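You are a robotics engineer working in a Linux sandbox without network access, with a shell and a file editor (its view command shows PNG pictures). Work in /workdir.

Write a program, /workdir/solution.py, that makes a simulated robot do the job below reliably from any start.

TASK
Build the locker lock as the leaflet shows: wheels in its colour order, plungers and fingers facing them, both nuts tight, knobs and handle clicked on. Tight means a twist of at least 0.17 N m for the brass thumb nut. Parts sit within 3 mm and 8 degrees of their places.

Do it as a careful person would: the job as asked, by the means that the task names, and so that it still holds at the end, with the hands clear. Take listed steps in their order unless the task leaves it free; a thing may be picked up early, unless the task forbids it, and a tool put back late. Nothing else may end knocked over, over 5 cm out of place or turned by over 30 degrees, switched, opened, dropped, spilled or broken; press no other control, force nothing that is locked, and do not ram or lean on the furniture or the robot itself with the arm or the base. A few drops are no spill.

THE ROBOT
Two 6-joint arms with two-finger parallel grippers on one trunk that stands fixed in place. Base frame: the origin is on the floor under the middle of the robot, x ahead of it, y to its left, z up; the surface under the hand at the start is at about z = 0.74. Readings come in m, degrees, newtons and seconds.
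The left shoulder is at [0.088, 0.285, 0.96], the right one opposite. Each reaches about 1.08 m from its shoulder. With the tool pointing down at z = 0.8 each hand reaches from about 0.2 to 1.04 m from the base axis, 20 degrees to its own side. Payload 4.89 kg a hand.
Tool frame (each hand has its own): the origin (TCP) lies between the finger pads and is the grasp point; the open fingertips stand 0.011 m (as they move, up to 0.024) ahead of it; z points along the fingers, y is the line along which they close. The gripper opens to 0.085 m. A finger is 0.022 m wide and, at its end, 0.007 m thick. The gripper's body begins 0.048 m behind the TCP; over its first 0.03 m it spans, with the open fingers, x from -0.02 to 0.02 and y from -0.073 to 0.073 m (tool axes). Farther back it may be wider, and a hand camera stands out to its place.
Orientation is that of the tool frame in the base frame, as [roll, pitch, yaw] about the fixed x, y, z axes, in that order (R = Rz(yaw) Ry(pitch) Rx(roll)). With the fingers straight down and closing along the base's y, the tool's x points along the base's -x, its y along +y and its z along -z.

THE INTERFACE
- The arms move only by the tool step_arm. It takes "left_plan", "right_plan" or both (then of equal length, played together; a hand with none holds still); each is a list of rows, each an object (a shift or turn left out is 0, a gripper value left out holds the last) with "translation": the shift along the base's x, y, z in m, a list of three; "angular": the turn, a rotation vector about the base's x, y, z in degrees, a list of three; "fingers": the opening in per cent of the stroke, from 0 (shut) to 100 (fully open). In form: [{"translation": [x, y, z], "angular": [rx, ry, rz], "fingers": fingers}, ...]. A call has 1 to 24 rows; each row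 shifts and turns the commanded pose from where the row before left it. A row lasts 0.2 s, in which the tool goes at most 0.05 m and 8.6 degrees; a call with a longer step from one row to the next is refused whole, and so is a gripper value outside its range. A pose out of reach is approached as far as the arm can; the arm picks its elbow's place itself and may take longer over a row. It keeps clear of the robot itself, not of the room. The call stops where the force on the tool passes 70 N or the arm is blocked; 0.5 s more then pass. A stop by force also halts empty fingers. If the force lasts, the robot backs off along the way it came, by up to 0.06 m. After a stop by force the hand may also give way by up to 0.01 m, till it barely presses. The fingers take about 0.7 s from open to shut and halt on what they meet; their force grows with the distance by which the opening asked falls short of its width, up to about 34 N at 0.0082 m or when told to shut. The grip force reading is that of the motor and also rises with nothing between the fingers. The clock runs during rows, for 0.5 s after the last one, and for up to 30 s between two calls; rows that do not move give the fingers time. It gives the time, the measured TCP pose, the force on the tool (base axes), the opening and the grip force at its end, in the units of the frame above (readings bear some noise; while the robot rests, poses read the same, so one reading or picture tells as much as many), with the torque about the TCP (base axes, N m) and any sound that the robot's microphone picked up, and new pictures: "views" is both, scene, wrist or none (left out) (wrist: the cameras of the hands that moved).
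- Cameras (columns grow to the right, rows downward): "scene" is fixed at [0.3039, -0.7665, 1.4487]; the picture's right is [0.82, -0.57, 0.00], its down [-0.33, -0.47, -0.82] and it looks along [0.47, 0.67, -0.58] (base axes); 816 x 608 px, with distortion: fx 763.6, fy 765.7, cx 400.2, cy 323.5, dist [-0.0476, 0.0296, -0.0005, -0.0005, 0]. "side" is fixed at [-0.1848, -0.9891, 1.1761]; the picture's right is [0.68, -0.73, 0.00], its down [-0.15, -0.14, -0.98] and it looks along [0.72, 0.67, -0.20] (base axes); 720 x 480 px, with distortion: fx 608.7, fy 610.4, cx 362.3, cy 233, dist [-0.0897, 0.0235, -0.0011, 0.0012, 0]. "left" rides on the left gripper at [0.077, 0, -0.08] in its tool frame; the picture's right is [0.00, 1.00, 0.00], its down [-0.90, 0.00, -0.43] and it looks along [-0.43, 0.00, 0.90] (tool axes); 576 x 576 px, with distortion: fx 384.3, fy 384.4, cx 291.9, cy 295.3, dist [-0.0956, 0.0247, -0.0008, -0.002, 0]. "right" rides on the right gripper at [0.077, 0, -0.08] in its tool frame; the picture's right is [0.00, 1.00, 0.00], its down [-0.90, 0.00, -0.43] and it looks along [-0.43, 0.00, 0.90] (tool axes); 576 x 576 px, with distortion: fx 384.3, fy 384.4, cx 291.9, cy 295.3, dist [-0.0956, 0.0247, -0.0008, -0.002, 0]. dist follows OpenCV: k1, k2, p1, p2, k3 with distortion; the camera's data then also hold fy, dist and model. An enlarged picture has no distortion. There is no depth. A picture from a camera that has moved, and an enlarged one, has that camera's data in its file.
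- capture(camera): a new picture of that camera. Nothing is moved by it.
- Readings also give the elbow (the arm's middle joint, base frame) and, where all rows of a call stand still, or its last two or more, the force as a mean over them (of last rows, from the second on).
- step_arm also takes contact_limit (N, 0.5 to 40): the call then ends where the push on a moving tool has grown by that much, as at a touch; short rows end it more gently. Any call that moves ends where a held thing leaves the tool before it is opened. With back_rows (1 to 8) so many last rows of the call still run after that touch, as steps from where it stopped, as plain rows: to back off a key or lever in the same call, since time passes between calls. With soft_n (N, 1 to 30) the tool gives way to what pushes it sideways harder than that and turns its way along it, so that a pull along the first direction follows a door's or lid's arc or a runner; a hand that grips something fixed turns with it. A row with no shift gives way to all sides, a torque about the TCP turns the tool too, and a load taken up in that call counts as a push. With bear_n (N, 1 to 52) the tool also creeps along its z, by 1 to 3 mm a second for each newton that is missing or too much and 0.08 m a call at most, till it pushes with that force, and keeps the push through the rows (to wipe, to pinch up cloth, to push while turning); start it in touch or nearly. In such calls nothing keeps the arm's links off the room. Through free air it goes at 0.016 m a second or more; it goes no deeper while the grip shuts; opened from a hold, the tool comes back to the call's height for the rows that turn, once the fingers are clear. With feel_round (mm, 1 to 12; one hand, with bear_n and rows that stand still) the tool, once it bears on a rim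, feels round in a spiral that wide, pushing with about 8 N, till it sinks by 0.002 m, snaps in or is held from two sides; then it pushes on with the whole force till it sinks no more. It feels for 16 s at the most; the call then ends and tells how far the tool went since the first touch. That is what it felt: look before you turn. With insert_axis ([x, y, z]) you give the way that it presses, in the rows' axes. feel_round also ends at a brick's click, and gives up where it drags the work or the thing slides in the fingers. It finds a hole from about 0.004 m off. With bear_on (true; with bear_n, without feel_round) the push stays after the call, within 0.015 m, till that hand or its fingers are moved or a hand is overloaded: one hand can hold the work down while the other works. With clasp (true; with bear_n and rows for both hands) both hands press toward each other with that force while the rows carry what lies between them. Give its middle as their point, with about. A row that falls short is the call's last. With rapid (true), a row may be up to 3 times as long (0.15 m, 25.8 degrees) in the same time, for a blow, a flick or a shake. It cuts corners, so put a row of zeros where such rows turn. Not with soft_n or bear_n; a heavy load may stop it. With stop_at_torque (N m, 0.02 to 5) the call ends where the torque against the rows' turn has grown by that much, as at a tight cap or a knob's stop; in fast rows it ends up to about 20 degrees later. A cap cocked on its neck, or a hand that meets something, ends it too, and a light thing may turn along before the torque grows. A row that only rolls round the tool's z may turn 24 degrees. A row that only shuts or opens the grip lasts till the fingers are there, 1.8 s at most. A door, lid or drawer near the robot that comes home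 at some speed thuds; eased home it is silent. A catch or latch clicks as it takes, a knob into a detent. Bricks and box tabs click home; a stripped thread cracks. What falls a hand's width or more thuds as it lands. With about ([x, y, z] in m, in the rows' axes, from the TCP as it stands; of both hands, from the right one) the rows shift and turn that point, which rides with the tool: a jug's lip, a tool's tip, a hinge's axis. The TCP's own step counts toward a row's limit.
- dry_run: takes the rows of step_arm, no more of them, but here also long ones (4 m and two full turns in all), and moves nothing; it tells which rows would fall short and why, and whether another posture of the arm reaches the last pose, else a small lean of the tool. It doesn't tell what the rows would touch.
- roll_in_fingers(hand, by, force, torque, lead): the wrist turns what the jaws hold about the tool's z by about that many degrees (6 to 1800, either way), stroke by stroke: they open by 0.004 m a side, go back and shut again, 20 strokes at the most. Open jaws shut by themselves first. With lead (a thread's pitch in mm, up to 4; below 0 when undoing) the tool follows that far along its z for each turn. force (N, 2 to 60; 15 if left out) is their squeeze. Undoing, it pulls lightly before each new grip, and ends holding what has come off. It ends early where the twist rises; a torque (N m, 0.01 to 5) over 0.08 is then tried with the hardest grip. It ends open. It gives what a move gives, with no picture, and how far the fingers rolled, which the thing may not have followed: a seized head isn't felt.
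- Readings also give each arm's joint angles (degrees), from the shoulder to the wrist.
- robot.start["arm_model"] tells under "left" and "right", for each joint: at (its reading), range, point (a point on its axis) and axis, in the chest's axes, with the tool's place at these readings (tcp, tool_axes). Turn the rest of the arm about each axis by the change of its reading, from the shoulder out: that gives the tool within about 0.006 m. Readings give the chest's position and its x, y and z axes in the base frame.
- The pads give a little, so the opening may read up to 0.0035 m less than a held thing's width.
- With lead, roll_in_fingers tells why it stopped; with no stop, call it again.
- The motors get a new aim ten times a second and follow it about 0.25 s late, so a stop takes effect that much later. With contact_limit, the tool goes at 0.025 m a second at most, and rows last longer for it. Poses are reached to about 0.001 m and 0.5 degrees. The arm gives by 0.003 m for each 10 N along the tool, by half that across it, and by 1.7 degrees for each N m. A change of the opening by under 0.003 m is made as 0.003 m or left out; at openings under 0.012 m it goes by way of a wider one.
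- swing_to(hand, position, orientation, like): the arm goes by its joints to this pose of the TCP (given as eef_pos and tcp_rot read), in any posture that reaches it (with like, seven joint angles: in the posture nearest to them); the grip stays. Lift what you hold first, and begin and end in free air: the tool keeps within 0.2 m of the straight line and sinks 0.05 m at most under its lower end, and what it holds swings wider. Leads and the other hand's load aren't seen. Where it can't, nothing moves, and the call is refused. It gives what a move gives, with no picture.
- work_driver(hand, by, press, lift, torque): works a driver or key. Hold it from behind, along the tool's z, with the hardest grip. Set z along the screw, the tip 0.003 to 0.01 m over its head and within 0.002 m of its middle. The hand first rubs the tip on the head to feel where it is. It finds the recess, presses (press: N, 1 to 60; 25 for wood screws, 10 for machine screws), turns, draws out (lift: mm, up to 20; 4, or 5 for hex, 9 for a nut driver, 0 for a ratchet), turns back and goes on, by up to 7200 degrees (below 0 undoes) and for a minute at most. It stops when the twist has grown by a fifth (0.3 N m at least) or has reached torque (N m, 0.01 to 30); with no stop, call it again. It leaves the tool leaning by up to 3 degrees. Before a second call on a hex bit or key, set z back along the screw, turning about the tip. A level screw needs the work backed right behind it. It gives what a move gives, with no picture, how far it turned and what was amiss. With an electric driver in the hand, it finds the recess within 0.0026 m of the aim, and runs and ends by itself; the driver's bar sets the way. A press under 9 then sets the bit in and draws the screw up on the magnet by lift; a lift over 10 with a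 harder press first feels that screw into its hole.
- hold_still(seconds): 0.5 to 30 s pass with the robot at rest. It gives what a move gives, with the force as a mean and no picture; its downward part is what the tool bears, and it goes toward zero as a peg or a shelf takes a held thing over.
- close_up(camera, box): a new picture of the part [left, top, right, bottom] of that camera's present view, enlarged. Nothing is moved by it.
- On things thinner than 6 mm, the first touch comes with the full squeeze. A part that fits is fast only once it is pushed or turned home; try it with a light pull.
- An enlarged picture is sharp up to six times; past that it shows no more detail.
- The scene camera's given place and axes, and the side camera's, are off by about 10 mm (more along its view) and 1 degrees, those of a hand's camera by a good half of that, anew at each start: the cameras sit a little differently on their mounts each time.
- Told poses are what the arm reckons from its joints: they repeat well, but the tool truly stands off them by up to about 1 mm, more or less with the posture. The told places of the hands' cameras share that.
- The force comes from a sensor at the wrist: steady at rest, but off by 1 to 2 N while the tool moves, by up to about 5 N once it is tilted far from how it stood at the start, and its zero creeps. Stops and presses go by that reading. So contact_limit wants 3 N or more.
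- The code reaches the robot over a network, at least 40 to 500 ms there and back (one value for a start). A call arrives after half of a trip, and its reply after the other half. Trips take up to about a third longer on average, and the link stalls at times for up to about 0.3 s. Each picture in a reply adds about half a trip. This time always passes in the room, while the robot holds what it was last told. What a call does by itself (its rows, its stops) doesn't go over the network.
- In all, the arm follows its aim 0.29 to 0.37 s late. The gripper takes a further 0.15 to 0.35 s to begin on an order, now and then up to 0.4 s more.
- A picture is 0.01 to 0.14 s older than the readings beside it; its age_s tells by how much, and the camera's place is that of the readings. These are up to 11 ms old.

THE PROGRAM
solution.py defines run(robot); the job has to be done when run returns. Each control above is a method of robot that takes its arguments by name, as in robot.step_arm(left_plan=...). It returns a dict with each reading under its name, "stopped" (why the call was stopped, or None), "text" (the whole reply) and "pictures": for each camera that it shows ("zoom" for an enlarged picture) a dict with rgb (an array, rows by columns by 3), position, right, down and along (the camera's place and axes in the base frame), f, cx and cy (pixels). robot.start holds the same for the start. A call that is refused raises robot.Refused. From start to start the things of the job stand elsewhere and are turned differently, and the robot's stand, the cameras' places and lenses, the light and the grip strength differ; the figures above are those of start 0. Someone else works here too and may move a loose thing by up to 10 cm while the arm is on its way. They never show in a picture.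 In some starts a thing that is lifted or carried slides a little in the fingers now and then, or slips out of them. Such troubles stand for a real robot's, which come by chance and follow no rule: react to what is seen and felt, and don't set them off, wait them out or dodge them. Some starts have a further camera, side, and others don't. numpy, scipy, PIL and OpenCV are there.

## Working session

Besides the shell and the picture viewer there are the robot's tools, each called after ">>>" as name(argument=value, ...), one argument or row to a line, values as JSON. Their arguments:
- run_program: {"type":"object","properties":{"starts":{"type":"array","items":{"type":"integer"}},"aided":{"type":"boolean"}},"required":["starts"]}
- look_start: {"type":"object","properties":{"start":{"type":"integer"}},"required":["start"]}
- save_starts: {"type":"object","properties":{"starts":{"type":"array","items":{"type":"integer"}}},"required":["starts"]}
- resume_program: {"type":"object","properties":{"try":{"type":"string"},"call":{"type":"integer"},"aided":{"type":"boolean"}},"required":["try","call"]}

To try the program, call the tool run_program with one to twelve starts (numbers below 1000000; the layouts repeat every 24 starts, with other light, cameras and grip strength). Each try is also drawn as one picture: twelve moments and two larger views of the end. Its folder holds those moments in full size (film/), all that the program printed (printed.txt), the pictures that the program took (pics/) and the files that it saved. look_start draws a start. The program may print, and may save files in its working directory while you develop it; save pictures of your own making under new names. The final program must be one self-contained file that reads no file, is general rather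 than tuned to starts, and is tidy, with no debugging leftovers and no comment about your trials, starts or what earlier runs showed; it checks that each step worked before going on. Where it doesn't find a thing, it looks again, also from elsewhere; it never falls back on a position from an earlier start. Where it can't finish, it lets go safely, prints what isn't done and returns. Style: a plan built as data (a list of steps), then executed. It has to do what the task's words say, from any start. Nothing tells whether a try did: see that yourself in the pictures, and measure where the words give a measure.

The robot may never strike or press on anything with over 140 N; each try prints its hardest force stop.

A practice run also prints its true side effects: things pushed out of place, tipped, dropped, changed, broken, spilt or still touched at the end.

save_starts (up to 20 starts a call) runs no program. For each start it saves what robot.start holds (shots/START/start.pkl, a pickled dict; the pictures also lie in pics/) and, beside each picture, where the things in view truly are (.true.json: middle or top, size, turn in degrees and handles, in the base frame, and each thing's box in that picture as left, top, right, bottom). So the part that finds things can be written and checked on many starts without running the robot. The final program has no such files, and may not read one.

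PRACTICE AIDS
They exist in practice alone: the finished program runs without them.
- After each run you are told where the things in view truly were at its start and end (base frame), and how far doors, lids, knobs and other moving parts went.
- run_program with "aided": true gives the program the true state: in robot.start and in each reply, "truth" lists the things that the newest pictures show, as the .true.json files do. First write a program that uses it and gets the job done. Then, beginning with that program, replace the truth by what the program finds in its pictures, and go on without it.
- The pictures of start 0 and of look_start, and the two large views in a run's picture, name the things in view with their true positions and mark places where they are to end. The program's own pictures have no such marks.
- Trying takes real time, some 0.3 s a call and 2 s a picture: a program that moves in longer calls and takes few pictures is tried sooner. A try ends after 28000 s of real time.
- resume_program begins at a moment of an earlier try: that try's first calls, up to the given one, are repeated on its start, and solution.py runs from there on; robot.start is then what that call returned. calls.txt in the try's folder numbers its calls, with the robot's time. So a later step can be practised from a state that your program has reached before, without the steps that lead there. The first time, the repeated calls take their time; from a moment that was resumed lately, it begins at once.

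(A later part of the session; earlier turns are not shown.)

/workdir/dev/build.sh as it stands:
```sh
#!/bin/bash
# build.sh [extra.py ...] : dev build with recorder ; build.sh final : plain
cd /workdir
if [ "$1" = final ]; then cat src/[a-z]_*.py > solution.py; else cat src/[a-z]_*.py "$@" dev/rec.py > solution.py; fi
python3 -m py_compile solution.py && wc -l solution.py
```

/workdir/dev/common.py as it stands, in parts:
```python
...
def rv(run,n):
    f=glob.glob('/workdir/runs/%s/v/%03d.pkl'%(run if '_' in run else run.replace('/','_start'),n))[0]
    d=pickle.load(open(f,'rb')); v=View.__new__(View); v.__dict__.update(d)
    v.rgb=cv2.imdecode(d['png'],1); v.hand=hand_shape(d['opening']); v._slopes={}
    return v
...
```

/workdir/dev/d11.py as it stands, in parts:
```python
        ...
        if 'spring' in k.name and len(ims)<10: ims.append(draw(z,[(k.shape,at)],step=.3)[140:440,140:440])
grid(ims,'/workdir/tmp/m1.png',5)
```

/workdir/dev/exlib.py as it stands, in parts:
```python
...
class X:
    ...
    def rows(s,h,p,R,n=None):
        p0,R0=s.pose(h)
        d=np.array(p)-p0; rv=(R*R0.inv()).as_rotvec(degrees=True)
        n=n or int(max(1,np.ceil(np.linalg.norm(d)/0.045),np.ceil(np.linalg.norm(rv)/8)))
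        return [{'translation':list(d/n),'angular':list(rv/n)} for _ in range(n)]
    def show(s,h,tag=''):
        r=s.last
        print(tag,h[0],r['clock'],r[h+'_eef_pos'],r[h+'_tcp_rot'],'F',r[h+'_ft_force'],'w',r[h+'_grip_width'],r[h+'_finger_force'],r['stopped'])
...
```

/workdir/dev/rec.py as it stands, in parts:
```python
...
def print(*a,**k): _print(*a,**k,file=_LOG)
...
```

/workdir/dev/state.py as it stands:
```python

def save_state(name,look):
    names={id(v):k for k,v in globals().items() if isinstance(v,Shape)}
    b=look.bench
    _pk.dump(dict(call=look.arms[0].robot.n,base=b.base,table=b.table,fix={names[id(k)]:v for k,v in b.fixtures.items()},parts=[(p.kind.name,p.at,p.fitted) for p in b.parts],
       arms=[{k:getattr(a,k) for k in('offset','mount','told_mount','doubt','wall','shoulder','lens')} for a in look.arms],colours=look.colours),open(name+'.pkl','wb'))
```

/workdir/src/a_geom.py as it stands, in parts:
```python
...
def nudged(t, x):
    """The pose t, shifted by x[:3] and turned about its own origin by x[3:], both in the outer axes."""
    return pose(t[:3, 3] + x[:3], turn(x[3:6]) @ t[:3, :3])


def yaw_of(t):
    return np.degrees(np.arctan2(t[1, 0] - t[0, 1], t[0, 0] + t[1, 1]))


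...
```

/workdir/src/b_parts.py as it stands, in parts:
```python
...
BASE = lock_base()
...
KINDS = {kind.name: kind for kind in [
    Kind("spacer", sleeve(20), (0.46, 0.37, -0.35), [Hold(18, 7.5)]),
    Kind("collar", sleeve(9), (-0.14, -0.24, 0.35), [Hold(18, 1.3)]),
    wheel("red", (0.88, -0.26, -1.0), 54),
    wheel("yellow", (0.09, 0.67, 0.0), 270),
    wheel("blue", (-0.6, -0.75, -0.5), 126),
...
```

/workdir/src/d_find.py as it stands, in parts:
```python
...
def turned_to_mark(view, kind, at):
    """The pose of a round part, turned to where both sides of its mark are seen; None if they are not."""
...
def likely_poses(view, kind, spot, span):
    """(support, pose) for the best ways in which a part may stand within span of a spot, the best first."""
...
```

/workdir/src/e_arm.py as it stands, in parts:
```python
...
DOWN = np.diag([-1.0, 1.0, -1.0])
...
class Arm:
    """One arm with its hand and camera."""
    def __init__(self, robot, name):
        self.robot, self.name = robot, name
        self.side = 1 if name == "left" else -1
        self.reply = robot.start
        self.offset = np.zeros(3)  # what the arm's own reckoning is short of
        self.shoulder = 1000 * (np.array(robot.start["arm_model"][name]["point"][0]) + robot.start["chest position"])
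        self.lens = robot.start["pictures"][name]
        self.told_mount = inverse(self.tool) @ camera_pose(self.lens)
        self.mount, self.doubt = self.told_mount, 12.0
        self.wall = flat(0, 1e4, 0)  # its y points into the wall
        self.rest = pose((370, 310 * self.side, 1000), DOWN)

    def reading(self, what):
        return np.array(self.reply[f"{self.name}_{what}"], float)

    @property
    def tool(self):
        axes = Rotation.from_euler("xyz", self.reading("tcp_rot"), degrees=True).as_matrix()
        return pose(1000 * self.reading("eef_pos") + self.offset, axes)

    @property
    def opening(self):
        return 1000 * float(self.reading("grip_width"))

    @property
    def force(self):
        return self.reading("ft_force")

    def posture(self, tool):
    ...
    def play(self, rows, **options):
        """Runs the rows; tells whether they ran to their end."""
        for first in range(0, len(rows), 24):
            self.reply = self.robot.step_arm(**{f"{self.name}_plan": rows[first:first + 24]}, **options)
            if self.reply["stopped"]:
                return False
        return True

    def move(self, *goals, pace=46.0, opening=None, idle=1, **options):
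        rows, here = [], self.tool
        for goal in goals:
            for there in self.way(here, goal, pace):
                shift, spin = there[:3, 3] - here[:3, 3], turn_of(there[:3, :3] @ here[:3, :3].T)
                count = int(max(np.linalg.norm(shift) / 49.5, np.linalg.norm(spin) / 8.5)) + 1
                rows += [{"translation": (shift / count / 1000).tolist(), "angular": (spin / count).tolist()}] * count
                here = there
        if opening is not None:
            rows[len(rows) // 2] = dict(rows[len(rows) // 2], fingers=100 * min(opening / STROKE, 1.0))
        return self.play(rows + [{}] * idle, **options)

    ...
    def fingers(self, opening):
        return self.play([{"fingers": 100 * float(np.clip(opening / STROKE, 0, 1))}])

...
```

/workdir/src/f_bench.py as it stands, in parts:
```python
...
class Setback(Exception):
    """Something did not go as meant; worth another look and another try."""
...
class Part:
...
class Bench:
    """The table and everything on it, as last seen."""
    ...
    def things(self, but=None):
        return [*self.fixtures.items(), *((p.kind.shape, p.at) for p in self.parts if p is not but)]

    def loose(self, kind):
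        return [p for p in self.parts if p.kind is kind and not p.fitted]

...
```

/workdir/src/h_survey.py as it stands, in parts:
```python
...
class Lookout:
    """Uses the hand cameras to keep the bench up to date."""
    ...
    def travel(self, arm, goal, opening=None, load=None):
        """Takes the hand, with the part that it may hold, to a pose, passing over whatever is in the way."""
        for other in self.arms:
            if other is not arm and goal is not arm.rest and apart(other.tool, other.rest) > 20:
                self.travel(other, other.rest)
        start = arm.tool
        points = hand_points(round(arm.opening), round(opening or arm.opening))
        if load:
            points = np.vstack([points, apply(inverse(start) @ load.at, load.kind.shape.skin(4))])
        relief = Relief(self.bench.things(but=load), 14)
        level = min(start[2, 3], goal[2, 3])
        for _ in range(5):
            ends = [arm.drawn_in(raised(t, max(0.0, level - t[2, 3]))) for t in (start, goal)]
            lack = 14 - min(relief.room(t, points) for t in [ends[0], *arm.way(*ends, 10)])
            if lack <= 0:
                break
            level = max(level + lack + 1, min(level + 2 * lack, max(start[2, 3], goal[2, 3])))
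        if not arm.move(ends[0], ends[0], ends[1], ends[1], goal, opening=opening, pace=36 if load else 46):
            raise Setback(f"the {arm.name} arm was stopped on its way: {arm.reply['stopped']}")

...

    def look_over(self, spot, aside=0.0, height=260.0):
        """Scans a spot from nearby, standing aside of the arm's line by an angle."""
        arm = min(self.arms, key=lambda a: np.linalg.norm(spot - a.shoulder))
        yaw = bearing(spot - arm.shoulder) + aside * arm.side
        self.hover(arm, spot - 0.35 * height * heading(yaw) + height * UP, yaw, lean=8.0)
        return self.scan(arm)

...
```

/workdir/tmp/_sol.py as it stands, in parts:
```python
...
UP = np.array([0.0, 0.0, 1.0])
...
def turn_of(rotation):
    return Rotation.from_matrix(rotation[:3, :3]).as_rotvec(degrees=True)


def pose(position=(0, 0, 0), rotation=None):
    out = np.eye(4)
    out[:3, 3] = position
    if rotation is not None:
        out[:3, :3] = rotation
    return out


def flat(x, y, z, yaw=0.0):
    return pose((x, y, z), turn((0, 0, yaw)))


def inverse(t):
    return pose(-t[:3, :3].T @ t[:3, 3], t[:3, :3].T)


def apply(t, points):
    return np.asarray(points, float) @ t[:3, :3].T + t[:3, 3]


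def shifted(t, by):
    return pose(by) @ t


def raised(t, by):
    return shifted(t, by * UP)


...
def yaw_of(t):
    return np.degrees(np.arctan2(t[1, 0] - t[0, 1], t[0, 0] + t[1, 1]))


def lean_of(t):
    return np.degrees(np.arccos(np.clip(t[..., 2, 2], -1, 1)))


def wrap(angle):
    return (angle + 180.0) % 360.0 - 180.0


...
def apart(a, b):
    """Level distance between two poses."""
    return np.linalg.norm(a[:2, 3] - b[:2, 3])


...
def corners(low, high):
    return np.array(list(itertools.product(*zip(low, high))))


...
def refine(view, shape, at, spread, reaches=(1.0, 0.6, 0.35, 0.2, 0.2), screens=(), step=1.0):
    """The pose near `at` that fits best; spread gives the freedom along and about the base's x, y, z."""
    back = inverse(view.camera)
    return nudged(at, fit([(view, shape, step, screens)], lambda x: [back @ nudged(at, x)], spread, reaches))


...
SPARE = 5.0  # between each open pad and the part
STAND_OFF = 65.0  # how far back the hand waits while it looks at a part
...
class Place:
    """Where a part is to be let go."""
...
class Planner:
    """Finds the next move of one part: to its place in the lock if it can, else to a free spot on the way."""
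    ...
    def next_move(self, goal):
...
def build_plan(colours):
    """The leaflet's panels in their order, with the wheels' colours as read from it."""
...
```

View /workdir/start0/pics/000_scene.png

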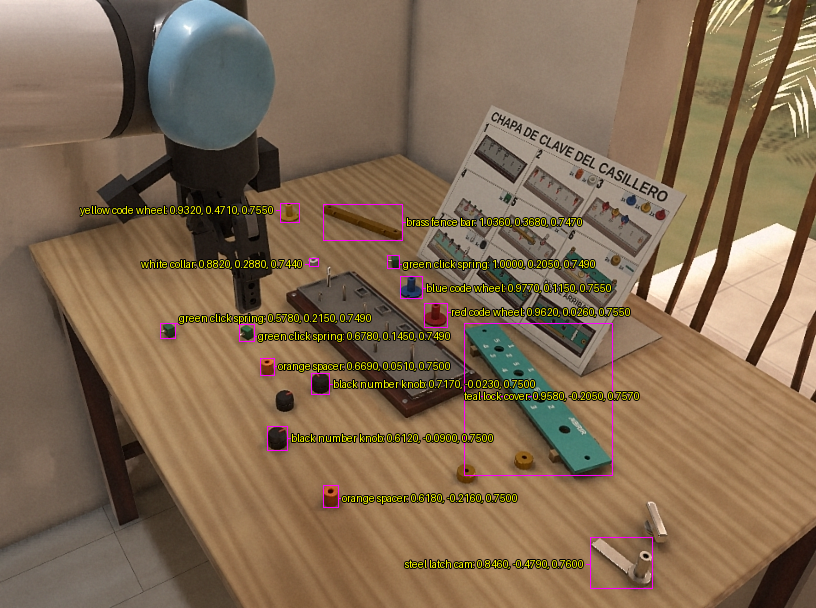

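```bash
cd /workdir && python3 -c "
import json
d=json.load(open('shots/0/pics/000_scene.true.json'))
print(d.keys())
for t in d['things'][:30]: print({k:v for k,v in t.items() if k!='box'})
" | cut -c1-250; tail -3 runs/008_start0/calls.txt | cut -c1-200; grep -h "calibration\|^table\|^leaflet" runs/008_start*/log.txt; ls tmp | head -80
```

```text
dict_keys(['time_s', 'things'])
{'name': 'white collar', 'centre': [0.735, 0.241, 0.744], 'size': [0.018, 0.018, 0.009], 'yaw': -50.0, 'tilt': 0, 'foot_top_z': [0.74, 0.749]}
{'name': 'red code wheel', 'centre': [0.962, 0.026, 0.755], 'size': [0.038, 0.038, 0.03], 'yaw': -15.0, 'tilt': 0, 'foot_top_z': [0.74, 0.77]}
{'name': 'green click spring', 'centre': [0.578, 0.215, 0.749], 'size': [0.016, 0.021, 0.018], 'yaw': -82.0, 'tilt': 0, 'foot_top_z': [0.74, 0.758]}
{'name': 'white collar', 'centre': [0.882, 0.288, 0.744], 'size': [0.018, 0.018, 0.009], 'yaw': 13.0, 'tilt': 0, 'foot_top_z': [0.74, 0.749]}
{'name': 'yellow code wheel', 'centre': [0.932, 0.471, 0.755], 'size': [0.038, 0.038, 0.03], 'yaw': 73.0, 'tilt': 0, 'foot_top_z': [0.74, 0.77]}
{'name': 'green click spring', 'centre': [0.678, 0.145, 0.749], 'size': [0.016, 0.021, 0.018], 'yaw': -75.0, 'tilt': 0, 'foot_top_z': [0.74, 0.758]}
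{'name': 'white collar', 'centre': [0.786, 0.337, 0.744], 'size': [0.018, 0.018, 0.009], 'yaw': 170.0, 'tilt': 0, 'foot_top_z': [0.74, 0.749]}
{'name': 'blue code wheel', 'centre': [0.977, 0.115, 0.755], 'size': [0.038, 0.038, 0.03], 'yaw': 93.0, 'tilt': 0, 'foot_top_z': [0.74, 0.77]}
{'name': 'green click spring', 'centre': [1.0, 0.205, 0.749], 'size': [0.016, 0.021, 0.018], 'yaw': -115.0, 'tilt': 0, 'foot_top_z': [0.74, 0.758]}
{'name': 'brass fence bar', 'centre': [1.036, 0.368, 0.747], 'size': [0.184, 0.022, 0.014], 'yaw': 110.0, 'tilt': 0, 'foot_top_z': [0.74, 0.754]}
{'name': 'steel latch cam', 'centre': [0.846, -0.479, 0.76], 'size': [0.026, 0.074, 0.039], 'yaw': 4.0, 'tilt': 0, 'foot_top_z': [0.74, 0.779]}
{'name': 'orange spacer', 'centre': [0.669, 0.051, 0.75], 'size': [0.018, 0.018, 0.02], 'yaw': -67.0, 'tilt': 0, 'foot_top_z': [0.74, 0.76]}
{'name': 'orange spacer', 'centre': [0.618, -0.216, 0.75], 'size': [0.018, 0.018, 0.02], 'yaw': 5.0, 'tilt': 0, 'foot_top_z': [0.74, 0.76]}
{'name': 'teal lock cover', 'centre': [0.958, -0.205, 0.757], 'size': [0.326, 0.056, 0.006], 'yaw': -104.0, 'tilt': 0, 'foot_top_z': [0.754, 0.76]}
{'name': 'black number knob', 'centre': [0.717, -0.023, 0.75], 'size': [0.026, 0.026, 0.02], 'yaw': 3.0, 'tilt': 0, 'foot_top_z': [0.74, 0.76]}
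{'name': 'black number knob', 'centre': [0.612, -0.09, 0.75], 'size': [0.026, 0.026, 0.02], 'yaw': -93.0, 'tilt': 0, 'foot_top_z': [0.74, 0.76]}
69 104.5 s close_up
70 108.2 s step_arm
71 108.2 s close_up
right calibration [ 0.15 -1.71  5.95  0.29 -0.14  0.36 -2.91 -0.85 -0.64  0.02 -0.31  0.04]
left calibration [ 2.27 -0.89 -0.46 -0.54  0.05  0.23 -0.36  0.77 -0.42 -0.08 -0.11 -0.  ]
table [850.23  26.39 740.  ] 0.6563591345872318
leaflet [1057.75   -2.47  744.5 ] 0.9614392331158352
right calibration [-6.17 -0.94 10.91 -0.62  0.01 -0.5   9.27 -4.14 -0.42  0.05 -0.18 -0.03]
left calibration [ 4.05 -4.08  0.58 -0.12 -0.1  -0.   -0.87  0.03  0.03 -0.02 -0.11  0.05]
table [849.78  28.34 740.  ] 0.6944827349857475
leaflet [1103.29   -4.01  744.5 ] 0.9449188348402244
right calibration [ 2.2   4.39  7.29 -0.06  0.61  0.12  7.89  4.59 -0.83 -0.01  0.06 -0.05]
left calibration [ 6.24  0.51 -1.01  0.05 -0.1   0.15  0.44 -0.58 -0.08 -0.01 -0.26 -0.  ]
table [848.21  28.85 740.  ] 0.6473669454849278
leaflet [1082.94  -34.46  744.5 ] 0.9666051298676582
P1.pkl
_sol.py
a.txt
b.txt
c.txt
cal6_27.pkl
cal6_33.pkl
cal6_39.pkl
cal6_40.pkl
d.txt
m1.png
m2.png
mont.py
```

```bash
cd /workdir && cat > src/i_work.py <<'EOF'


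# ---------------------------------------------------------------- moving one part

def around(shape, at, margin):
    return apply(at, corners(shape.low - margin, shape.high + margin))


class Handling:
    """One move of one part, from the last look at it till the hand is clear again."""

    def __init__(self, lookout, move):
        self.lookout, self.bench = lookout, lookout.bench
        self.arm, self.part, self.place = move.arm, move.part, move.place
        self.width, self.shape = move.width, move.part.kind.shape
        self.grip = inverse(move.grasp)  # the part's pose in the tool's frame

    def tool_for(self, at):
        return at @ inverse(self.grip)

    def settle(self, goal, within=0.35, **options):
        """Makes up for what the joints' friction left of a move."""
        for _ in range(3):
            if np.linalg.norm((goal - self.arm.tool)[:3, 3]) < within:
                break
            self.arm.move(goal, idle=2, **options)

    def approach(self):
        arm, part = self.arm, self.part
        self.lookout.travel(arm, self.tool_for(part.at) @ pose(-STAND_OFF * UP), opening=self.width + 2 * SPARE)
        self.lookout.confirm(arm, part)
        goal = self.tool_for(part.at)
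        if not arm.move(goal @ pose(-40 * UP), goal @ pose(-1.5 * UP), pace=5, idle=2, contact_limit=5):
            raise Setback(f"the fingers met something on their way to the {part.kind.name}")
        self.settle(goal, 0.5, contact_limit=5)

    def take(self):
        arm, part = self.arm, self.part
        arm.fingers(0)
        if not -4.5 < arm.opening - self.width < 1.5:
            raise Setback(f"the fingers shut to {arm.opening:.0f} mm on the {part.kind.name}")
        view = arm.look(around(self.shape, part.at, 4))
        aside = view.tool[:3, 1] * (1, 1, 0)
        at = shifted(part.at, aside * (aside @ (view.tool @ self.grip - part.at)[:3, 3]))
        part.at = refine(view, self.shape, at, (1.5, 1.5, 0, 0, 0, 3 if part.kind.period else 0))
        print("  taken", arm.opening, "support", view.support(self.shape, part.at), "moved", (part.at - at)[:3, 3], wrap(yaw_of(part.at) - yaw_of(at)),
              "free", difference(refine(view, self.shape, part.at, (2, 2, 2, 3, 3, 3)), part.at))
        self.grip = inverse(view.tool) @ part.at
        arm.move(raised(arm.tool, 15), pace=8, idle=0)

    def check_hold(self):
        arm, part = self.arm, self.part
        if arm.opening < self.width - 5:
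            raise Setback(f"the {part.kind.name} slipped out of the fingers")
        view = arm.look(around(self.shape, arm.tool @ self.grip, 6))
        part.at = view.tool @ self.grip
        print("  held", arm.opening, "support", view.support(self.shape, part.at), "free", difference(refine(view, self.shape, part.at, (2, 2, 2, 3, 3, 3)), part.at))

    def carry(self):
        arm, part, place = self.arm, self.part, self.place
        part.at = arm.tool @ self.grip
        self.lookout.travel(arm, self.tool_for(raised(place.at, place.depth + 10)), load=part)
        self.check_hold()
        if place.on_base:
            view = arm.look()
            screens = [(p.kind.shape, p.at) for p in self.bench.parts if p.fitted or p is part]
            base = refine(view, BASE, self.bench.base, (3, 3, 0, 0, 0, 1), (2.5, 1.5, 1, 0.6, 0.4, 0.3), screens, 1.5)
            print("  base", difference(base, self.bench.base), view.support(BASE, base, screens), "free",
                  difference(refine(view, BASE, base, (3, 3, 3, 1, 1, 1), (1, 0.6, 0.4, 0.3), screens, 1.5), self.bench.base))
            place.at = base @ inverse(self.bench.base) @ place.at

    def height(self):
        """How far the part still is over its place."""
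        return (self.arm.tool @ self.grip - self.place.at)[2, 3]

    def lower(self):
        arm, place = self.arm, self.place
        for gap in (5, 2):
            arm.move(self.tool_for(raised(place.at, place.depth + gap)), pace=5, idle=2)
        self.settle(self.tool_for(raised(place.at, place.depth + 2)))
        print("  aimed", difference(arm.tool @ self.grip, place.at))
        arm.move(raised(arm.tool, -self.height() - 1.5), pace=2.5, contact_limit=5)
        print("  lowered", difference(arm.tool @ self.grip, place.at), arm.force)

    def let_go(self):
        arm, part = self.arm, self.part
        arm.fingers(self.width + 6)
        arm.move(arm.tool @ pose(-STAND_OFF * UP), pace=15)
        part.at = self.place.at
        view = arm.look(around(self.shape, part.at, 10))
        screens = self.bench.things(but=part)
        at = refine(view, self.shape, part.at, (1.5, 1.5, 0, 0, 0, 3 if part.kind.period else 0), screens=screens)
        print("  left", difference(at, part.at), view.support(self.shape, at, screens))


def difference(a, b):
    return np.r_[(a - b)[:3, 3], turn_of(a[:3, :3] @ b[:3, :3].T)]
EOF
python3 - <<'EOF'
p='/workdir/src/h_survey.py'
s=open(p).read()
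s=s.replace('''    def look_over(self,''','''    def confirm(self, arm, part):
        """Corrects a loose part's pose from close by; a Setback if it is no longer where it was."""
        kind, was = part.kind, part.at
        view = arm.look(around(kind.shape, was, 12))
        spot = np.r_[apply(was, kind.shape.middle)[:2], was[2, 3]]
        support, at = max(likely_poses(view, kind, spot, 8), key=lambda item: item[0] - abs(wrap(yaw_of(item[1]) - yaw_of(was))) / 1500)
        period = kind.period or 1e-6
        at = at @ flat(0, 0, 0, period * round(wrap(yaw_of(was) - yaw_of(at)) / period))
        marked = turned_to_mark(view, kind, at) if kind.mark else None
        part.at = at if marked is None else marked
        print("  confirm", kind.name, support, difference(part.at, was), marked is not None)
        if support < 0.55 or apart(part.at, was) > 5 or abs(wrap(yaw_of(part.at) - yaw_of(was))) > 12:
            self.bench.parts.remove(part)
            raise Setback(f"the {kind.name} is not where it was")

    def look_over(self,''')
open(p,'w').write(s)
EOF
cat >> dev/state.py <<'EOF'

def load_state(robot,path):
    d=_pk.load(open(path,'rb'))
    arms=[]
    for name,a in zip(('left','right'),d['arms']):
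        arm=Arm.__new__(Arm); arm.robot,arm.name,arm.side,arm.reply=robot,name,1 if name=='left' else -1,None
        arm.__dict__.update(a); arm.rest=pose((370, 310 * arm.side, 1000), DOWN); arms.append(arm)
    r=robot.hold_still(seconds=0.5)
    for a in arms: a.reply=r
    robot.n=d['call']+1
    b=Bench(); b.base,b.table=d['base'],d['table']; b.fixtures={globals()[k]:v for k,v in d['fix'].items()}
    b.parts=[Part(KINDS[n],at,f) for n,at,f in d['parts']]
    look=Lookout(b,arms); look.colours=d['colours']
    return look
EOF
cat > dev/x4.py <<'EOF'

def run(robot):
    look=load_state(robot,'/workdir/runs/008_start0/s0.pkl'); b=look.bench
    plan=build_plan(look.colours)
    for n,step in enumerate(plan[:3]):
        goal=Place(b.base@flat(*step.seat),step.depth,step.lean,step.fall,True)
        part=min(b.loose(KINDS[step.kind]),key=lambda p:apart(p.at,goal.at))
        while not part.fitted:
            move=Planner(b,look.arms,part).next_move(goal)
            print('STEP',n,step.kind,move.arm.name,move.cost,move.place.on_base,180-lean_of(move.grasp))
            h=Handling(look,move)
            h.approach(); h.take(); h.carry(); h.lower(); print(list(move.arm.reply)); h.let_go()
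            part.fitted=move.place.on_base
        save_state('s%d'%(n+1),look)
EOF
dev/build.sh dev/state.py dev/x4.py
```

```text
1319 solution.py
```

>>> resume_program(
  try="008_start0",
  call=71,
  aided=true,
)

```text
start 0: the program ran to its end; ended at 218 s after 64 calls; force stops 0; side effects: none; picture: runs/009_start0/film.png
truly, at the start (base frame, m): white collar middle [0.735, 0.241, 0.744], turned -50.0 degrees; red code wheel middle [0.962, 0.026, 0.755], turned -15.0 degrees; green click spring middle [0.578, 0.215, 0.749], turned -82.0 degrees; white collar middle [0.882, 0.288, 0.744], turned 13.0 degrees; yellow code wheel middle [0.932, 0.471, 0.755], turned 73.0 degrees; green click spring middle [0.678, 0.145, 0.749], turned -75.0 degrees; white collar middle [0.786, 0.337, 0.744], turned 170.0 degrees; blue code wheel middle [0.977, 0.115, 0.755], turned 93.0 degrees; green click spring middle [1.0, 0.205, 0.749], turned -115.0 degrees; brass fence bar middle [1.036, 0.368, 0.747], turned 110.0 degrees; steel latch cam middle [0.846, -0.479, 0.76], turned 4.0 degrees; orange spacer middle [0.669, 0.051, 0.75], turned -67.0 degrees; orange spacer middle [0.618, -0.216, 0.75], turned 5.0 degrees; teal lock cover middle [0.958, -0.205, 0.757], turned -104.0 degrees; black number knob middle [0.717, -0.023, 0.75], turned 3.0 degrees; black number knob middle [0.612, -0.09, 0.75], turned -93.0 degrees
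truly, at the end (base frame, m): white collar middle [0.85, 0.128, 0.766], turned -65.0 degrees; red code wheel middle [0.962, 0.026, 0.755], turned -15.0 degrees; green click spring middle [0.578, 0.215, 0.749], turned -82.0 degrees; white collar middle [0.882, 0.288, 0.744], turned 13.0 degrees; yellow code wheel middle [0.932, 0.471, 0.755], turned 73.0 degrees; green click spring middle [0.678, 0.145, 0.749], turned -75.0 degrees; white collar middle [0.786, 0.337, 0.744], turned 170.0 degrees; blue code wheel middle [0.977, 0.115, 0.755], turned 93.0 degrees; green click spring middle [1.0, 0.205, 0.749], turned -115.0 degrees; brass fence bar middle [1.036, 0.368, 0.747], turned 110.0 degrees; steel latch cam middle [0.846, -0.479, 0.76], turned 4.0 degrees; orange spacer middle [0.85, 0.178, 0.772], turned -68.0 degrees; orange spacer middle [0.85, -0.119, 0.772], turned 21.0 degrees; teal lock cover middle [0.958, -0.205, 0.757], turned -104.0 degrees; black number knob middle [0.717, -0.023, 0.75], turned 3.0 degrees; black number knob middle [0.612, -0.09, 0.75], turned -93.0 degrees
```

```bash
cd /workdir; cut -c1-330 runs/009_start0/log.txt
```

```text
#1 0+1.1 hold_still {'seconds': 0.5} t=109.4 
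STEP 0 spacer left 5.402771082600279e-06 True 0.0
#73 2+4.3 step_arm {'right_plan': 16} t=113.6 [369.8, -309.9, 999.7] [180.0, 0.2, -179.9] F[-0.4, 0.2, 0.3] M[0.0, -0.05, 0.0] w85.1/0.0 
#74 6+3.8 step_arm {'left_plan': 15} t=117.5 [670.2, 51.6, 837.0] [180.0, 0.0, 164.9] F[-0.2, -0.3, 0.1] M[0.04, -0.01, -0.03] w28.5/0.0 
#75 10+2.7 close_up {'camera': 'left', 'box': [217, 223, 351, 357]} t=None 
   view 1 by confirm
  confirm spacer 0.9950130540453644 [-0.04  0.5   0.    0.    0.    0.  ] False
#76 13+3.9 step_arm {'left_plan': 16, 'contact_limit': 5} t=121.7 [670.4, 51.5, 772.2] [180.0, 0.0, 164.9] F[0.0, 0.0, 0.3] M[0.01, 0.0, 0.02] w28.5/0.1 
#77 17+1.2 step_arm {'left_plan': 3, 'contact_limit': 5} t=123.0 [670.5, 51.5, 772.3] [180.0, 0.0, 164.9] F[0.2, -0.2, 0.2] M[0.02, 0.03, 0.02] w28.5/0.1 
#78 18+1.3 step_arm {'left_plan': 3, 'contact_limit': 5} t=124.3 [669.7, 52.0, 771.5] [180.0, 0.0, 165.4] F[0.3, 0.0, 0.4] M[-0.01, 0.02, 0.01] w28.5/0.1 
#79 19+3.3 step_arm {'left_plan': 1} t=125.9 [669.7, 52.0, 771.5] [180.0, 0.0, 165.4] F[0.4, 0.0, 0.4] M[0.0, 0.04, 0.01] w17.8/33.7 
#80 23+1.7 close_up {'camera': 'left', 'box': [219, 310, 347, 438]} t=None 
   view 2 by take
  taken 17.8 support 0.8249230438395617 moved [ 0.22 -0.01  0.  ] 0.0 free [-0.02 -0.01  0.15 -0.15 -0.27 -0.  ]
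#81 25+2.0 step_arm {'left_plan': 2} t=127.2 [669.5, 52.2, 785.8] [180.0, 0.0, 165.4] F[-0.1, -0.1, -0.2] M[0.05, -0.02, -0.03] w17.8/33.5 
#82 27+5.3 step_arm {'left_plan': 13} t=130.8 [849.9, 178.7, 842.0] [180.0, 0.0, 165.4] F[-0.1, -0.2, 0.0] M[0.02, -0.04, 0.0] w17.8/33.6 
#83 32+1.8 close_up {'camera': 'left', 'box': [208, 302, 356, 450]} t=None 
   view 3 by check_hold
  held 17.8 support 0.9608469229374518 free [ 0.08 -0.03 -0.   -0.13 -0.27 -0.  ]
#84 34+2.3 close_up {'camera': 'left', 'box': [0, 0, 576, 576]} t=None 
   view 4 by carry
  base [-0.1   0.24  0.    0.    0.   -0.11] 0.8697151247800492 free [-0.05  0.32  0.02  0.04 -0.28 -0.15]
#85 37+3.5 step_arm {'left_plan': 4} t=133.0 [850.9, 177.9, 836.8] [180.0, 0.0, 165.4] F[-0.1, -0.1, -0.1] M[0.02, -0.02, 0.03] w17.8/34.1 
#86 41+2.0 step_arm {'left_plan': 3} t=134.3 [849.9, 178.4, 833.0] [180.0, 0.0, 165.4] F[0.5, 0.2, 0.1] M[-0.02, 0.07, -0.01] w17.8/33.9 
#87 42+1.9 step_arm {'left_plan': 3} t=135.6 [849.9, 178.3, 833.0] [-180.0, 0.0, 164.9] F[0.7, 0.0, 0.2] M[0.0, 0.1, 0.0] w17.8/33.9 
#88 44+1.8 step_arm {'left_plan': 3} t=137.0 [850.9, 177.9, 833.8] [-180.0, 0.0, 165.4] F[0.3, 0.1, 0.3] M[-0.03, 0.05, -0.02] w17.8/33.5 
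#89 46+1.7 step_arm {'left_plan': 3} t=138.3 [850.0, 178.3, 833.6] [-180.0, 0.0, 165.4] F[0.3, -0.2, -0.1] M[0.02, 0.04, -0.01] w17.8/34.1 
  aimed [-0.21  0.03 40.2  -0.04  0.01  0.09]
#90 48+6.5 step_arm {'left_plan': 18, 'contact_limit': 5} t=142.7 [850.0, 178.1, 793.6] [-180.0, 0.0, 165.4] F[-0.2, 0.4, 4.1] M[-0.03, 0.08, 0.0] w17.8/33.3 
  lowered [-0.21 -0.17  0.2  -0.04  0.01  0.09] [-0.2  0.4  4.1]
['stopped', 'text', 'clock', 'left_eef_pos', 'left_tcp_rot', 'left_ft_force', 'left_moment', 'left_grip_width', 'left_finger_force', 'left_joint angles', 'left_elbow', 'right_eef_pos', 'right_tcp_rot', 'right_ft_force', 'right_moment', 'right_grip_width', 'right_finger_force', 'right_joint angles', 'right_elbow', "left joints al
#91 54+1.9 step_arm {'left_plan': 1} t=144.5 [850.1, 178.1, 791.6] [179.4, 0.2, 165.4] F[-0.4, -0.3, 3.1] M[0.06, -0.01, -0.01] w23.7/0.2 
#92 56+2.1 step_arm {'left_plan': 6} t=146.4 [849.5, 177.7, 856.2] [179.5, 0.2, 165.4] F[0.1, 0.1, 0.0] M[-0.01, 0.0, -0.05] w23.7/0.2 
#93 58+2.7 close_up {'camera': 'left', 'box': [223, 232, 347, 356]} t=None 
   view 5 by let_go
  left [-0.03 -0.15  0.    0.    0.    0.  ] 0.9513475062131026
STEP 1 spacer right 3.6808883192294954e-06 True 0.0
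#94 62+4.5 step_arm {'left_plan': 17} t=151.0 [369.5, 310.8, 998.2] [-179.8, -0.1, 180.0] F[0.5, 0.4, 0.1] M[-0.05, 0.05, -0.02] w23.7/0.0 
#95 66+3.3 step_arm {'right_plan': 12} t=154.3 [618.8, -217.2, 836.8] [-179.8, -0.2, -179.9] F[-0.7, 0.0, 0.4] M[-0.01, -0.09, 0.0] w28.5/0.1 
#96 69+2.7 close_up {'camera': 'right', 'box': [233, 239, 353, 359]} t=None 
   view 6 by confirm
  confirm spacer 0.9773197467339129 [-0.3   0.83  0.    0.    0.    0.  ] False
#97 72+4.1 step_arm {'right_plan': 16, 'contact_limit': 5} t=158.4 [618.4, -216.5, 772.5] [179.8, 0.1, -179.9] F[-0.5, 0.3, 0.6] M[-0.02, -0.07, 0.0] w28.5/0.1 
#98 76+1.4 step_arm {'right_plan': 3, 'contact_limit': 5} t=159.8 [619.4, -217.0, 771.7] [-179.8, -0.2, 179.6] F[-0.6, -0.4, 0.5] M[0.07, -0.05, 0.01] w28.5/0.2 
#99 78+1.5 step_arm {'right_plan': 3, 'contact_limit': 5} t=161.1 [619.3, -215.8, 771.8] [179.8, 0.1, -179.9] F[-0.1, -0.2, 0.1] M[0.06, 0.0, 0.01] w28.5/0.1 
#100 79+1.2 step_arm {'right_plan': 3, 'contact_limit': 5} t=162.4 [618.8, -216.5, 770.7] [-179.8, -0.2, -179.9] F[-0.7, 0.0, 0.4] M[0.03, -0.1, 0.01] w28.5/0.0 
#101 80+2.9 step_arm {'right_plan': 1} t=163.9 [618.8, -216.5, 770.7] [-179.8, -0.2, -179.9] F[-0.8, -0.1, 0.5] M[0.05, -0.1, 0.01] w18.1/34.2 
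#102 83+1.5 close_up {'camera': 'right', 'box': [233, 326, 355, 448]} t=None 
   view 7 by take
  taken 18.1 support 0.9125664491846956 moved [-0.14  0.11  0.  ] 0.0 free [-0.55 -0.09  0.59 -0.3   0.07 -0.  ]
#103 85+1.5 step_arm {'right_plan': 2} t=165.3 [618.4, -216.7, 785.4] [-179.8, -0.2, -179.9] F[-0.2, 0.3, -0.1] M[-0.03, -0.01, -0.03] w18.1/34.1 
#104 87+4.5 step_arm {'right_plan': 14} t=169.0 [851.2, -119.3, 840.5] [-179.9, -0.1, -165.0] F[-0.6, 0.0, -0.1] M[0.02, -0.08, -0.02] w18.1/34.0 
#105 91+1.5 close_up {'camera': 'right', 'box': [224, 318, 364, 458]} t=None 
   view 8 by check_hold
  held 18.1 support 0.9009443832145999 free [-0.03 -0.08  0.24 -0.09 -0.49 -0.  ]
#106 93+1.6 close_up {'camera': 'right', 'box': [0, 0, 576, 576]} t=None 
   view 9 by carry
  base [-0.56  0.5   0.    0.    0.    0.1 ] 0.7822324971220893 free [-0.37  0.03 -0.18 -0.65 -0.5   0.03]
#107 95+1.9 step_arm {'right_plan': 4} t=171.2 [851.2, -118.2, 835.6] [-179.9, -0.1, -165.0] F[0.1, -0.1, 0.4] M[0.02, 0.01, 0.01] w18.1/33.8 
#108 97+2.7 step_arm {'right_plan': 3} t=172.5 [851.1, -118.0, 832.8] [-179.5, 0.2, -164.5] F[-0.2, 0.3, 0.3] M[-0.02, -0.03, 0.01] w18.1/33.2 
#109 99+1.6 step_arm {'right_plan': 3} t=173.8 [850.3, -119.0, 832.2] [-179.9, -0.1, -164.5] F[-0.2, 0.4, 0.4] M[-0.04, -0.04, 0.01] w18.1/33.3 
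#110 101+1.9 step_arm {'right_plan': 3} t=175.2 [851.1, -117.8, 833.0] [-179.8, -0.1, -165.0] F[-0.2, 0.1, 0.0] M[0.01, -0.02, 0.01] w18.1/33.9 
#111 103+1.5 step_arm {'right_plan': 3} t=176.5 [851.1, -118.0, 832.1] [-179.6, -0.4, -164.6] F[-0.3, 0.0, 0.0] M[0.01, -0.05, 0.01] w18.1/33.9 
  aimed [ 0.19  0.22 39.58 -0.22  0.22  0.15]
#112 104+5.2 step_arm {'right_plan': 18, 'contact_limit': 5} t=180.8 [850.5, -118.4, 792.8] [-179.6, -0.4, -164.6] F[-0.7, 0.2, 3.1] M[-0.02, -0.02, 0.01] w18.1/33.9 
  lowered [-0.41 -0.18  0.28 -0.22  0.22  0.15] [-0.7  0.2  3.1]
['stopped', 'text', 'clock', 'left_eef_pos', 'left_tcp_rot', 'left_ft_force', 'left_moment', 'left_grip_width', 'left_finger_force', 'left_joint angles', 'left_elbow', 'right_eef_pos', 'right_tcp_rot', 'right_ft_force', 'right_moment', 'right_grip_width', 'right_finger_force', 'right_joint angles', 'right_elbow', "right joints a
#113 110+2.3 step_arm {'right_plan': 1} t=182.1 [850.4, -118.2, 791.7] [-179.6, -0.4, -164.6] F[-0.4, 0.3, 0.3] M[-0.04, -0.04, 0.01] w23.7/0.1 
#114 112+1.7 step_arm {'right_plan': 6} t=184.1 [851.2, -117.5, 856.3] [-179.6, -0.4, -164.6] F[-0.2, 0.2, -0.2] M[-0.01, -0.04, 0.0] w23.7/0.0 
#115 114+1.3 close_up {'camera': 'right', 'box': [237, 244, 347, 354]} t=None 
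   view 10 by let_go
  left [-0.38 -0.57  0.    0.    0.    0.  ] 0.946418916562796
STEP 2 collar left 6.549395575097481e-07 True 0.0
#116 116+3.3 step_arm {'right_plan': 17} t=188.7 [370.2, -309.6, 998.8] [179.9, 0.0, 179.9] F[-0.4, 0.0, 0.4] M[0.04, -0.04, -0.01] w23.7/0.0 
#117 119+3.0 step_arm {'left_plan': 14} t=192.3 [736.0, 240.9, 830.1] [179.9, -0.1, -179.9] F[-0.1, -0.4, -0.1] M[0.06, -0.01, 0.01] w27.8/0.1 
#118 122+2.2 close_up {'camera': 'left', 'box': [232, 237, 340, 345]} t=None 
   view 11 by confirm
  confirm collar 0.9862014356863178 [-0.22  0.38  0.    0.    0.    0.  ] False
#119 124+2.8 step_arm {'left_plan': 15, 'contact_limit': 5} t=196.3 [735.8, 241.1, 766.9] [179.9, -0.1, -179.9] F[0.0, -0.2, 0.1] M[0.03, -0.02, 0.01] w27.8/0.0 
#120 127+0.9 step_arm {'left_plan': 3, 'contact_limit': 5} t=197.6 [735.7, 241.1, 765.4] [-179.8, 0.3, 179.6] F[-0.1, -0.3, 0.6] M[0.04, -0.02, 0.01] w27.8/0.1 
#121 128+2.1 step_arm {'left_plan': 1} t=198.9 [735.7, 241.1, 765.4] [-179.8, 0.3, 179.6] F[-0.2, 0.0, 0.6] M[0.0, -0.02, 0.01] w18.1/33.9 
#122 130+1.6 close_up {'camera': 'left', 'box': [237, 325, 333, 421]} t=None 
   view 12 by take
  taken 18.1 support 0.8734974628126023 moved [0.3  0.07 0.  ] 0.0 free [ 0.3  -0.01 -0.26 -0.02 -0.72 -0.  ]
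#123 132+1.7 step_arm {'left_plan': 2} t=200.3 [735.5, 241.0, 780.7] [-179.8, 0.3, 179.6] F[-0.1, 0.0, 0.0] M[-0.01, -0.03, -0.03] w18.1/33.6 
#124 134+4.7 step_arm {'left_plan': 11} t=203.3 [850.7, 127.5, 827.1] [-179.7, 0.3, 164.8] F[0.0, -0.4, 0.3] M[0.08, -0.02, 0.02] w18.1/33.7 
#125 139+3.2 close_up {'camera': 'left', 'box': [228, 318, 340, 430]} t=None 
   view 13 by check_hold
  held 18.1 support 0.9057192966807746 free [ 0.3  -0.09 -0.25 -0.29 -0.71  0.  ]
#126 142+2.1 close_up {'camera': 'left', 'box': [0, 0, 576, 576]} t=None 
   view 14 by carry
  base [-0.18  0.25  0.    0.    0.   -0.02] 0.8485584574093757 free [-0.16  0.26  0.01 -0.25 -0.16 -0.14]
#127 145+2.5 step_arm {'left_plan': 3} t=205.3 [850.8, 128.3, 821.3] [-179.7, 0.3, 164.4] F[0.2, 0.0, 0.5] M[0.03, 0.03, -0.01] w18.1/33.5 
#128 147+1.7 step_arm {'left_plan': 3} t=206.7 [849.7, 128.9, 819.4] [180.0, 0.4, 164.7] F[0.6, -0.4, -0.2] M[0.07, 0.09, 0.01] w18.1/34.1 
#129 149+1.6 step_arm {'left_plan': 3} t=208.0 [850.6, 128.4, 819.5] [180.0, 0.4, 164.7] F[0.2, -0.1, 0.0] M[0.01, 0.0, 0.01] w18.1/33.6 
#130 150+1.8 step_arm {'left_plan': 3} t=209.3 [850.3, 127.6, 819.3] [-179.5, 0.2, 164.7] F[-0.3, 0.0, -0.2] M[0.0, -0.04, -0.01] w18.1/33.9 
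#131 152+1.7 step_arm {'left_plan': 3} t=210.7 [850.7, 128.0, 819.6] [-180.0, 0.4, 164.2] F[0.0, -0.5, -0.2] M[0.09, -0.03, 0.01] w18.1/33.9 
  aimed [ 0.48 -0.18 32.4   0.17 -0.07 -0.39]
#132 154+4.5 step_arm {'left_plan': 15, 'contact_limit': 5} t=214.4 [850.3, 128.6, 787.4] [-179.9, 0.4, 164.2] F[-0.8, 0.1, 3.2] M[0.01, 0.0, -0.02] w18.1/34.0 
  lowered [ 0.07  0.37  0.2   0.08 -0.05 -0.39] [-0.8  0.1  3.2]
['stopped', 'text', 'clock', 'left_eef_pos', 'left_tcp_rot', 'left_ft_force', 'left_moment', 'left_grip_width', 'left_finger_force', 'left_joint angles', 'left_elbow', 'right_eef_pos', 'right_tcp_rot', 'right_ft_force', 'right_moment', 'right_grip_width', 'right_finger_force', 'right_joint angles', 'right_elbow', "left joints al
#133 158+2.2 step_arm {'left_plan': 1} t=215.7 [850.1, 128.3, 785.8] [-180.0, 0.4, 164.2] F[0.0, 0.0, 1.4] M[0.01, 0.01, 0.0] w23.7/0.1 
#134 161+2.0 step_arm {'left_plan': 6} t=217.7 [849.5, 128.6, 850.5] [-179.9, 0.4, 164.2] F[0.1, -0.3, -0.5] M[0.04, -0.01, -0.03] w24.1/0.0 
#135 163+1.5 close_up {'camera': 'left', 'box': [237, 243, 335, 341]} t=None 
   view 15 by let_go
  left [0.22 0.32 0.   0.   0.   0.  ] 0.8103063534438394
```

```bash
cd /workdir && cat > dev/show.py <<'EOF'
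# show.py run first last [cols] [scale] | show.py run n,n,n
import sys; sys.path.insert(0,'/workdir/dev')
import pickle,cv2,numpy as np,glob
from PIL import Image
run=sys.argv[1].replace('/','_start')
ns=[]
for w in sys.argv[2].split(','):
    a=w.split('-'); ns+=list(range(int(a[0]),int(a[-1])+1))
cols=int(sys.argv[3]) if len(sys.argv)>3 else 5
sc=float(sys.argv[4]) if len(sys.argv)>4 else 0.5
ims=[]
for n in ns:
    d=pickle.load(open('/workdir/runs/%s/v/%03d.pkl'%(run,n),'rb')); im=cv2.imdecode(d['png'],1)
    im=cv2.resize(np.clip(im*1.25,0,255).astype(np.uint8),(int(576*sc),)*2,interpolation=cv2.INTER_AREA)
    cv2.putText(im,'%d %s'%(n,d['by']),(3,14),0,0.45,(0,255,0),1); ims.append(im)
h=ims[0].shape[0]; M=np.zeros((h*((len(ims)+cols-1)//cols),h*min(cols,len(ims)),3),np.uint8)
for k,i in enumerate(ims): M[k//cols*h:(k//cols+1)*h,k%cols*h:(k%cols+1)*h]=i
Image.fromarray(M).save('/workdir/tmp/m1.png')
EOF
python3 dev/show.py 009/0 1-15
```

```text
(no output)
```

View /workdir/tmp/m1.png

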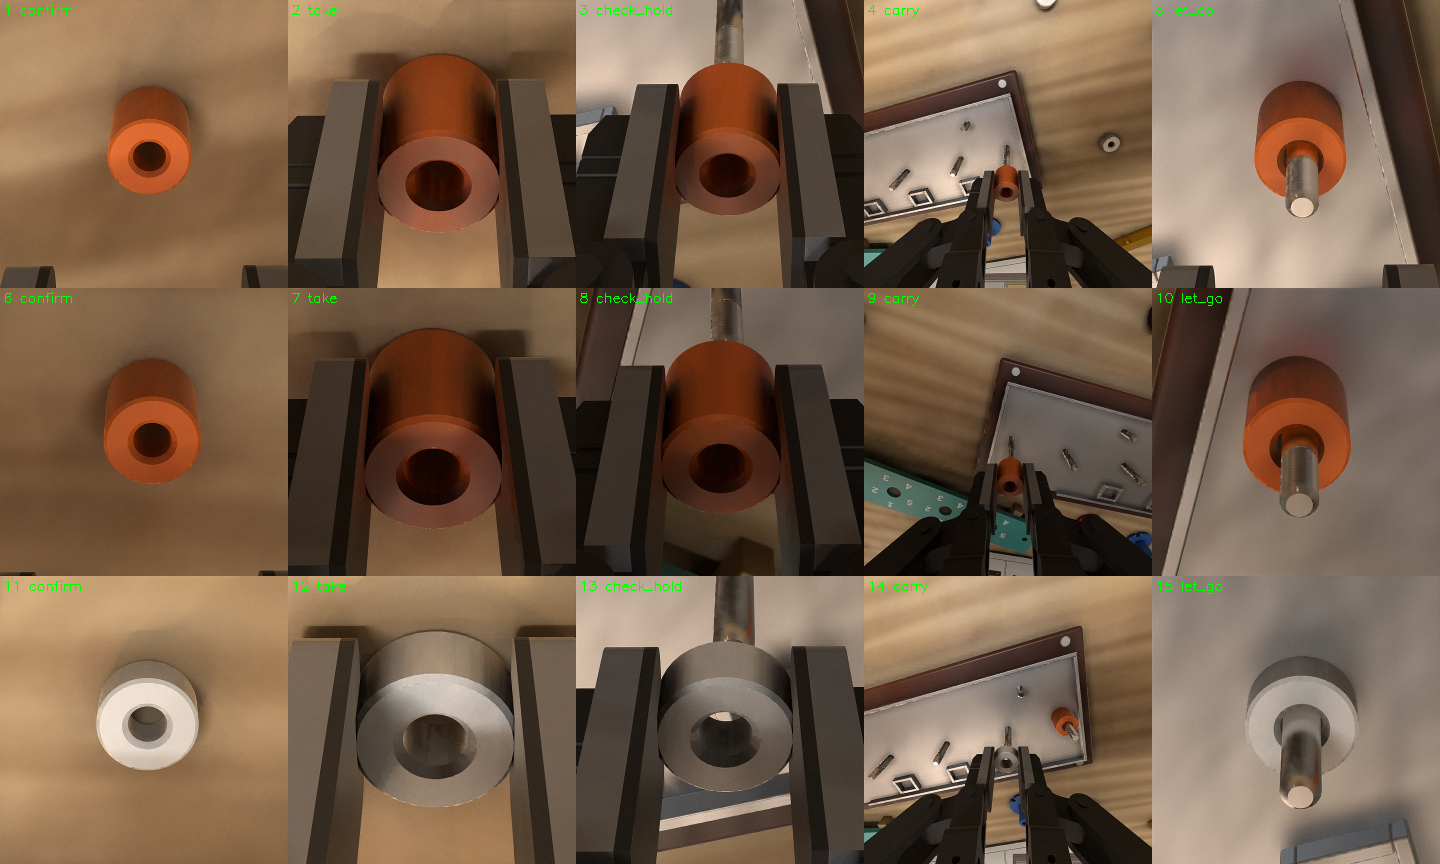

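```bash
cd /workdir && python3 - <<'EOF'
p='/workdir/src/e_arm.py'
s=open(p).read()
s=s.replace('''        self.rest = pose((370, 310 * self.side, 1000), DOWN)
''','''        self.rest = pose((370, 310 * self.side, 1000), DOWN)
        self.lag = np.zeros(6)  # from the tool to the pose last commanded
''')
s=s.replace('''    @property
    def opening(self):''','''    @property
    def aim(self):
        return nudged(self.tool, self.lag)

    @property
    def opening(self):''')
s=s.replace('''        for first in range(0, len(rows), 24):
            self.reply = self.robot.step_arm(**{f"{self.name}_plan": rows[first:first + 24]}, **options)
            if self.reply["stopped"]:
                return False
        return True
''','''        for batch in (rows[first:first + 24] for first in range(0, len(rows), 24)):
            aim = self.aim
            for row in batch:
                aim = nudged(aim, np.r_[1000 * np.array(row.get("translation", (0, 0, 0))), row.get("angular", (0, 0, 0))])
            self.reply = self.robot.step_arm(**{f"{self.name}_plan": batch}, **options)
            lag = difference(aim, self.tool)
            followed = not self.reply["stopped"] and "bear_n" not in options and np.linalg.norm(lag) < 4
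            self.lag = lag * followed * (1.0 if np.linalg.norm(self.force) > 2 else 0.75)
            if self.reply["stopped"]:
                return False
        return True
''')
s=s.replace("rows, here = [], self.tool","rows, here = [], self.aim")
open(p,'w').write(s)
p='/workdir/src/a_geom.py'
s=open(p).read()
s=s.replace('''def yaw_of(t):''','''def difference(a, b):
    """The nudge that takes the pose b to the pose a."""
    return np.r_[(a - b)[:3, 3], turn_of(a[:3, :3] @ b[:3, :3].T)]


def yaw_of(t):''')
open(p,'w').write(s)
p='/workdir/src/i_work.py'
s=open(p).read()
s=s[:s.index('\n\ndef difference')]
s=s.replace('''        if not arm.move(goal @ pose(-40 * UP), goal @ pose(-1.5 * UP), pace=5, idle=2, contact_limit=5):''','''        if not arm.move(goal @ pose(-40 * UP), goal @ pose(-2 * UP), goal, pace=5, idle=2, contact_limit=5):''')
s=s.replace("        self.settle(goal, 0.5, contact_limit=5)\n","        print('  reached', difference(arm.tool, goal))\n")
s=s.replace('''        for gap in (5, 2):
            arm.move(self.tool_for(raised(place.at, place.depth + gap)), pace=5, idle=2)
        self.settle(self.tool_for(raised(place.at, place.depth + 2)))
''','''        arm.move(*(self.tool_for(raised(place.at, place.depth + gap)) for gap in (7, 2)), pace=5, idle=2)
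''')
s=s.replace("arm.move(raised(arm.tool, -self.height() - 1.5), pace=2.5, contact_limit=5)","arm.move(self.tool_for(raised(place.at, place.fall - 1)), pace=2.5, contact_limit=5)")
s=s.replace("        arm.fingers(self.width + 6)\n","        arm.move(raised(arm.tool, 0.3), idle=0)\n        arm.fingers(self.width + 6)\n")
s=s.replace("arm.move(arm.tool @ pose(-STAND_OFF * UP), pace=15)","arm.move(arm.aim @ pose(-STAND_OFF * UP), pace=15)")
s=s.replace("arm.move(raised(arm.tool, 15), pace=8, idle=0)","arm.move(raised(arm.aim, 15), pace=8, idle=0)")
open(p,'w').write(s)
p='/workdir/src/h_survey.py'
s=open(p).read()
s=s.replace("        start = arm.tool\n","        start = arm.aim\n")
open(p,'w').write(s)
p='/workdir/dev/state.py'
s=open(p).read()
s=s.replace("arm.__dict__.update(a);","arm.lag=np.zeros(6); arm.__dict__.update(a);").replace("'shoulder','lens')","'shoulder','lens','lag')")
open(p,'w').write(s)
EOF
cat > dev/x4.py <<'EOF'

def run(robot):
    look=load_state(robot,'/workdir/runs/009_start0/s3.pkl'); b=look.bench
    plan=build_plan(look.colours)
    for n,step in list(enumerate(plan))[3:14]:
        goal=Place(b.base@flat(*step.seat),step.depth,step.lean,step.fall,True)
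        part=min(b.loose(KINDS[step.kind]),key=lambda p:apart(p.at,goal.at))
        while not part.fitted:
            move=Planner(b,look.arms,part).next_move(goal)
            print('STEP',n,step.kind,move.arm.name,move.cost,move.place.on_base,180-lean_of(move.grasp),move.width)
            h=Handling(look,move)
            h.approach(); h.take(); h.carry(); h.lower()
            if h.height()>move.place.fall+2: return
            h.let_go()
            part.fitted=move.place.on_base
        save_state('s%d'%(n+1),look)
EOF
dev/build.sh dev/state.py dev/x4.py; grep -o "\['stopped.*" runs/009_start0/log.txt | head -1; tail -2 runs/009_start0/calls.txt
```

```text
1332 solution.py
['stopped', 'text', 'clock', 'left_eef_pos', 'left_tcp_rot', 'left_ft_force', 'left_moment', 'left_grip_width', 'left_finger_force', 'left_joint angles', 'left_elbow', 'right_eef_pos', 'right_tcp_rot', 'right_ft_force', 'right_moment', 'right_grip_width', 'right_finger_force', 'right_joint angles', 'right_elbow', "left joints allow a turn about the tool's z of", 'chest position', 'chest axes', 'truth', 'pictures']
134 217.7 s step_arm
135 217.8 s close_up
```

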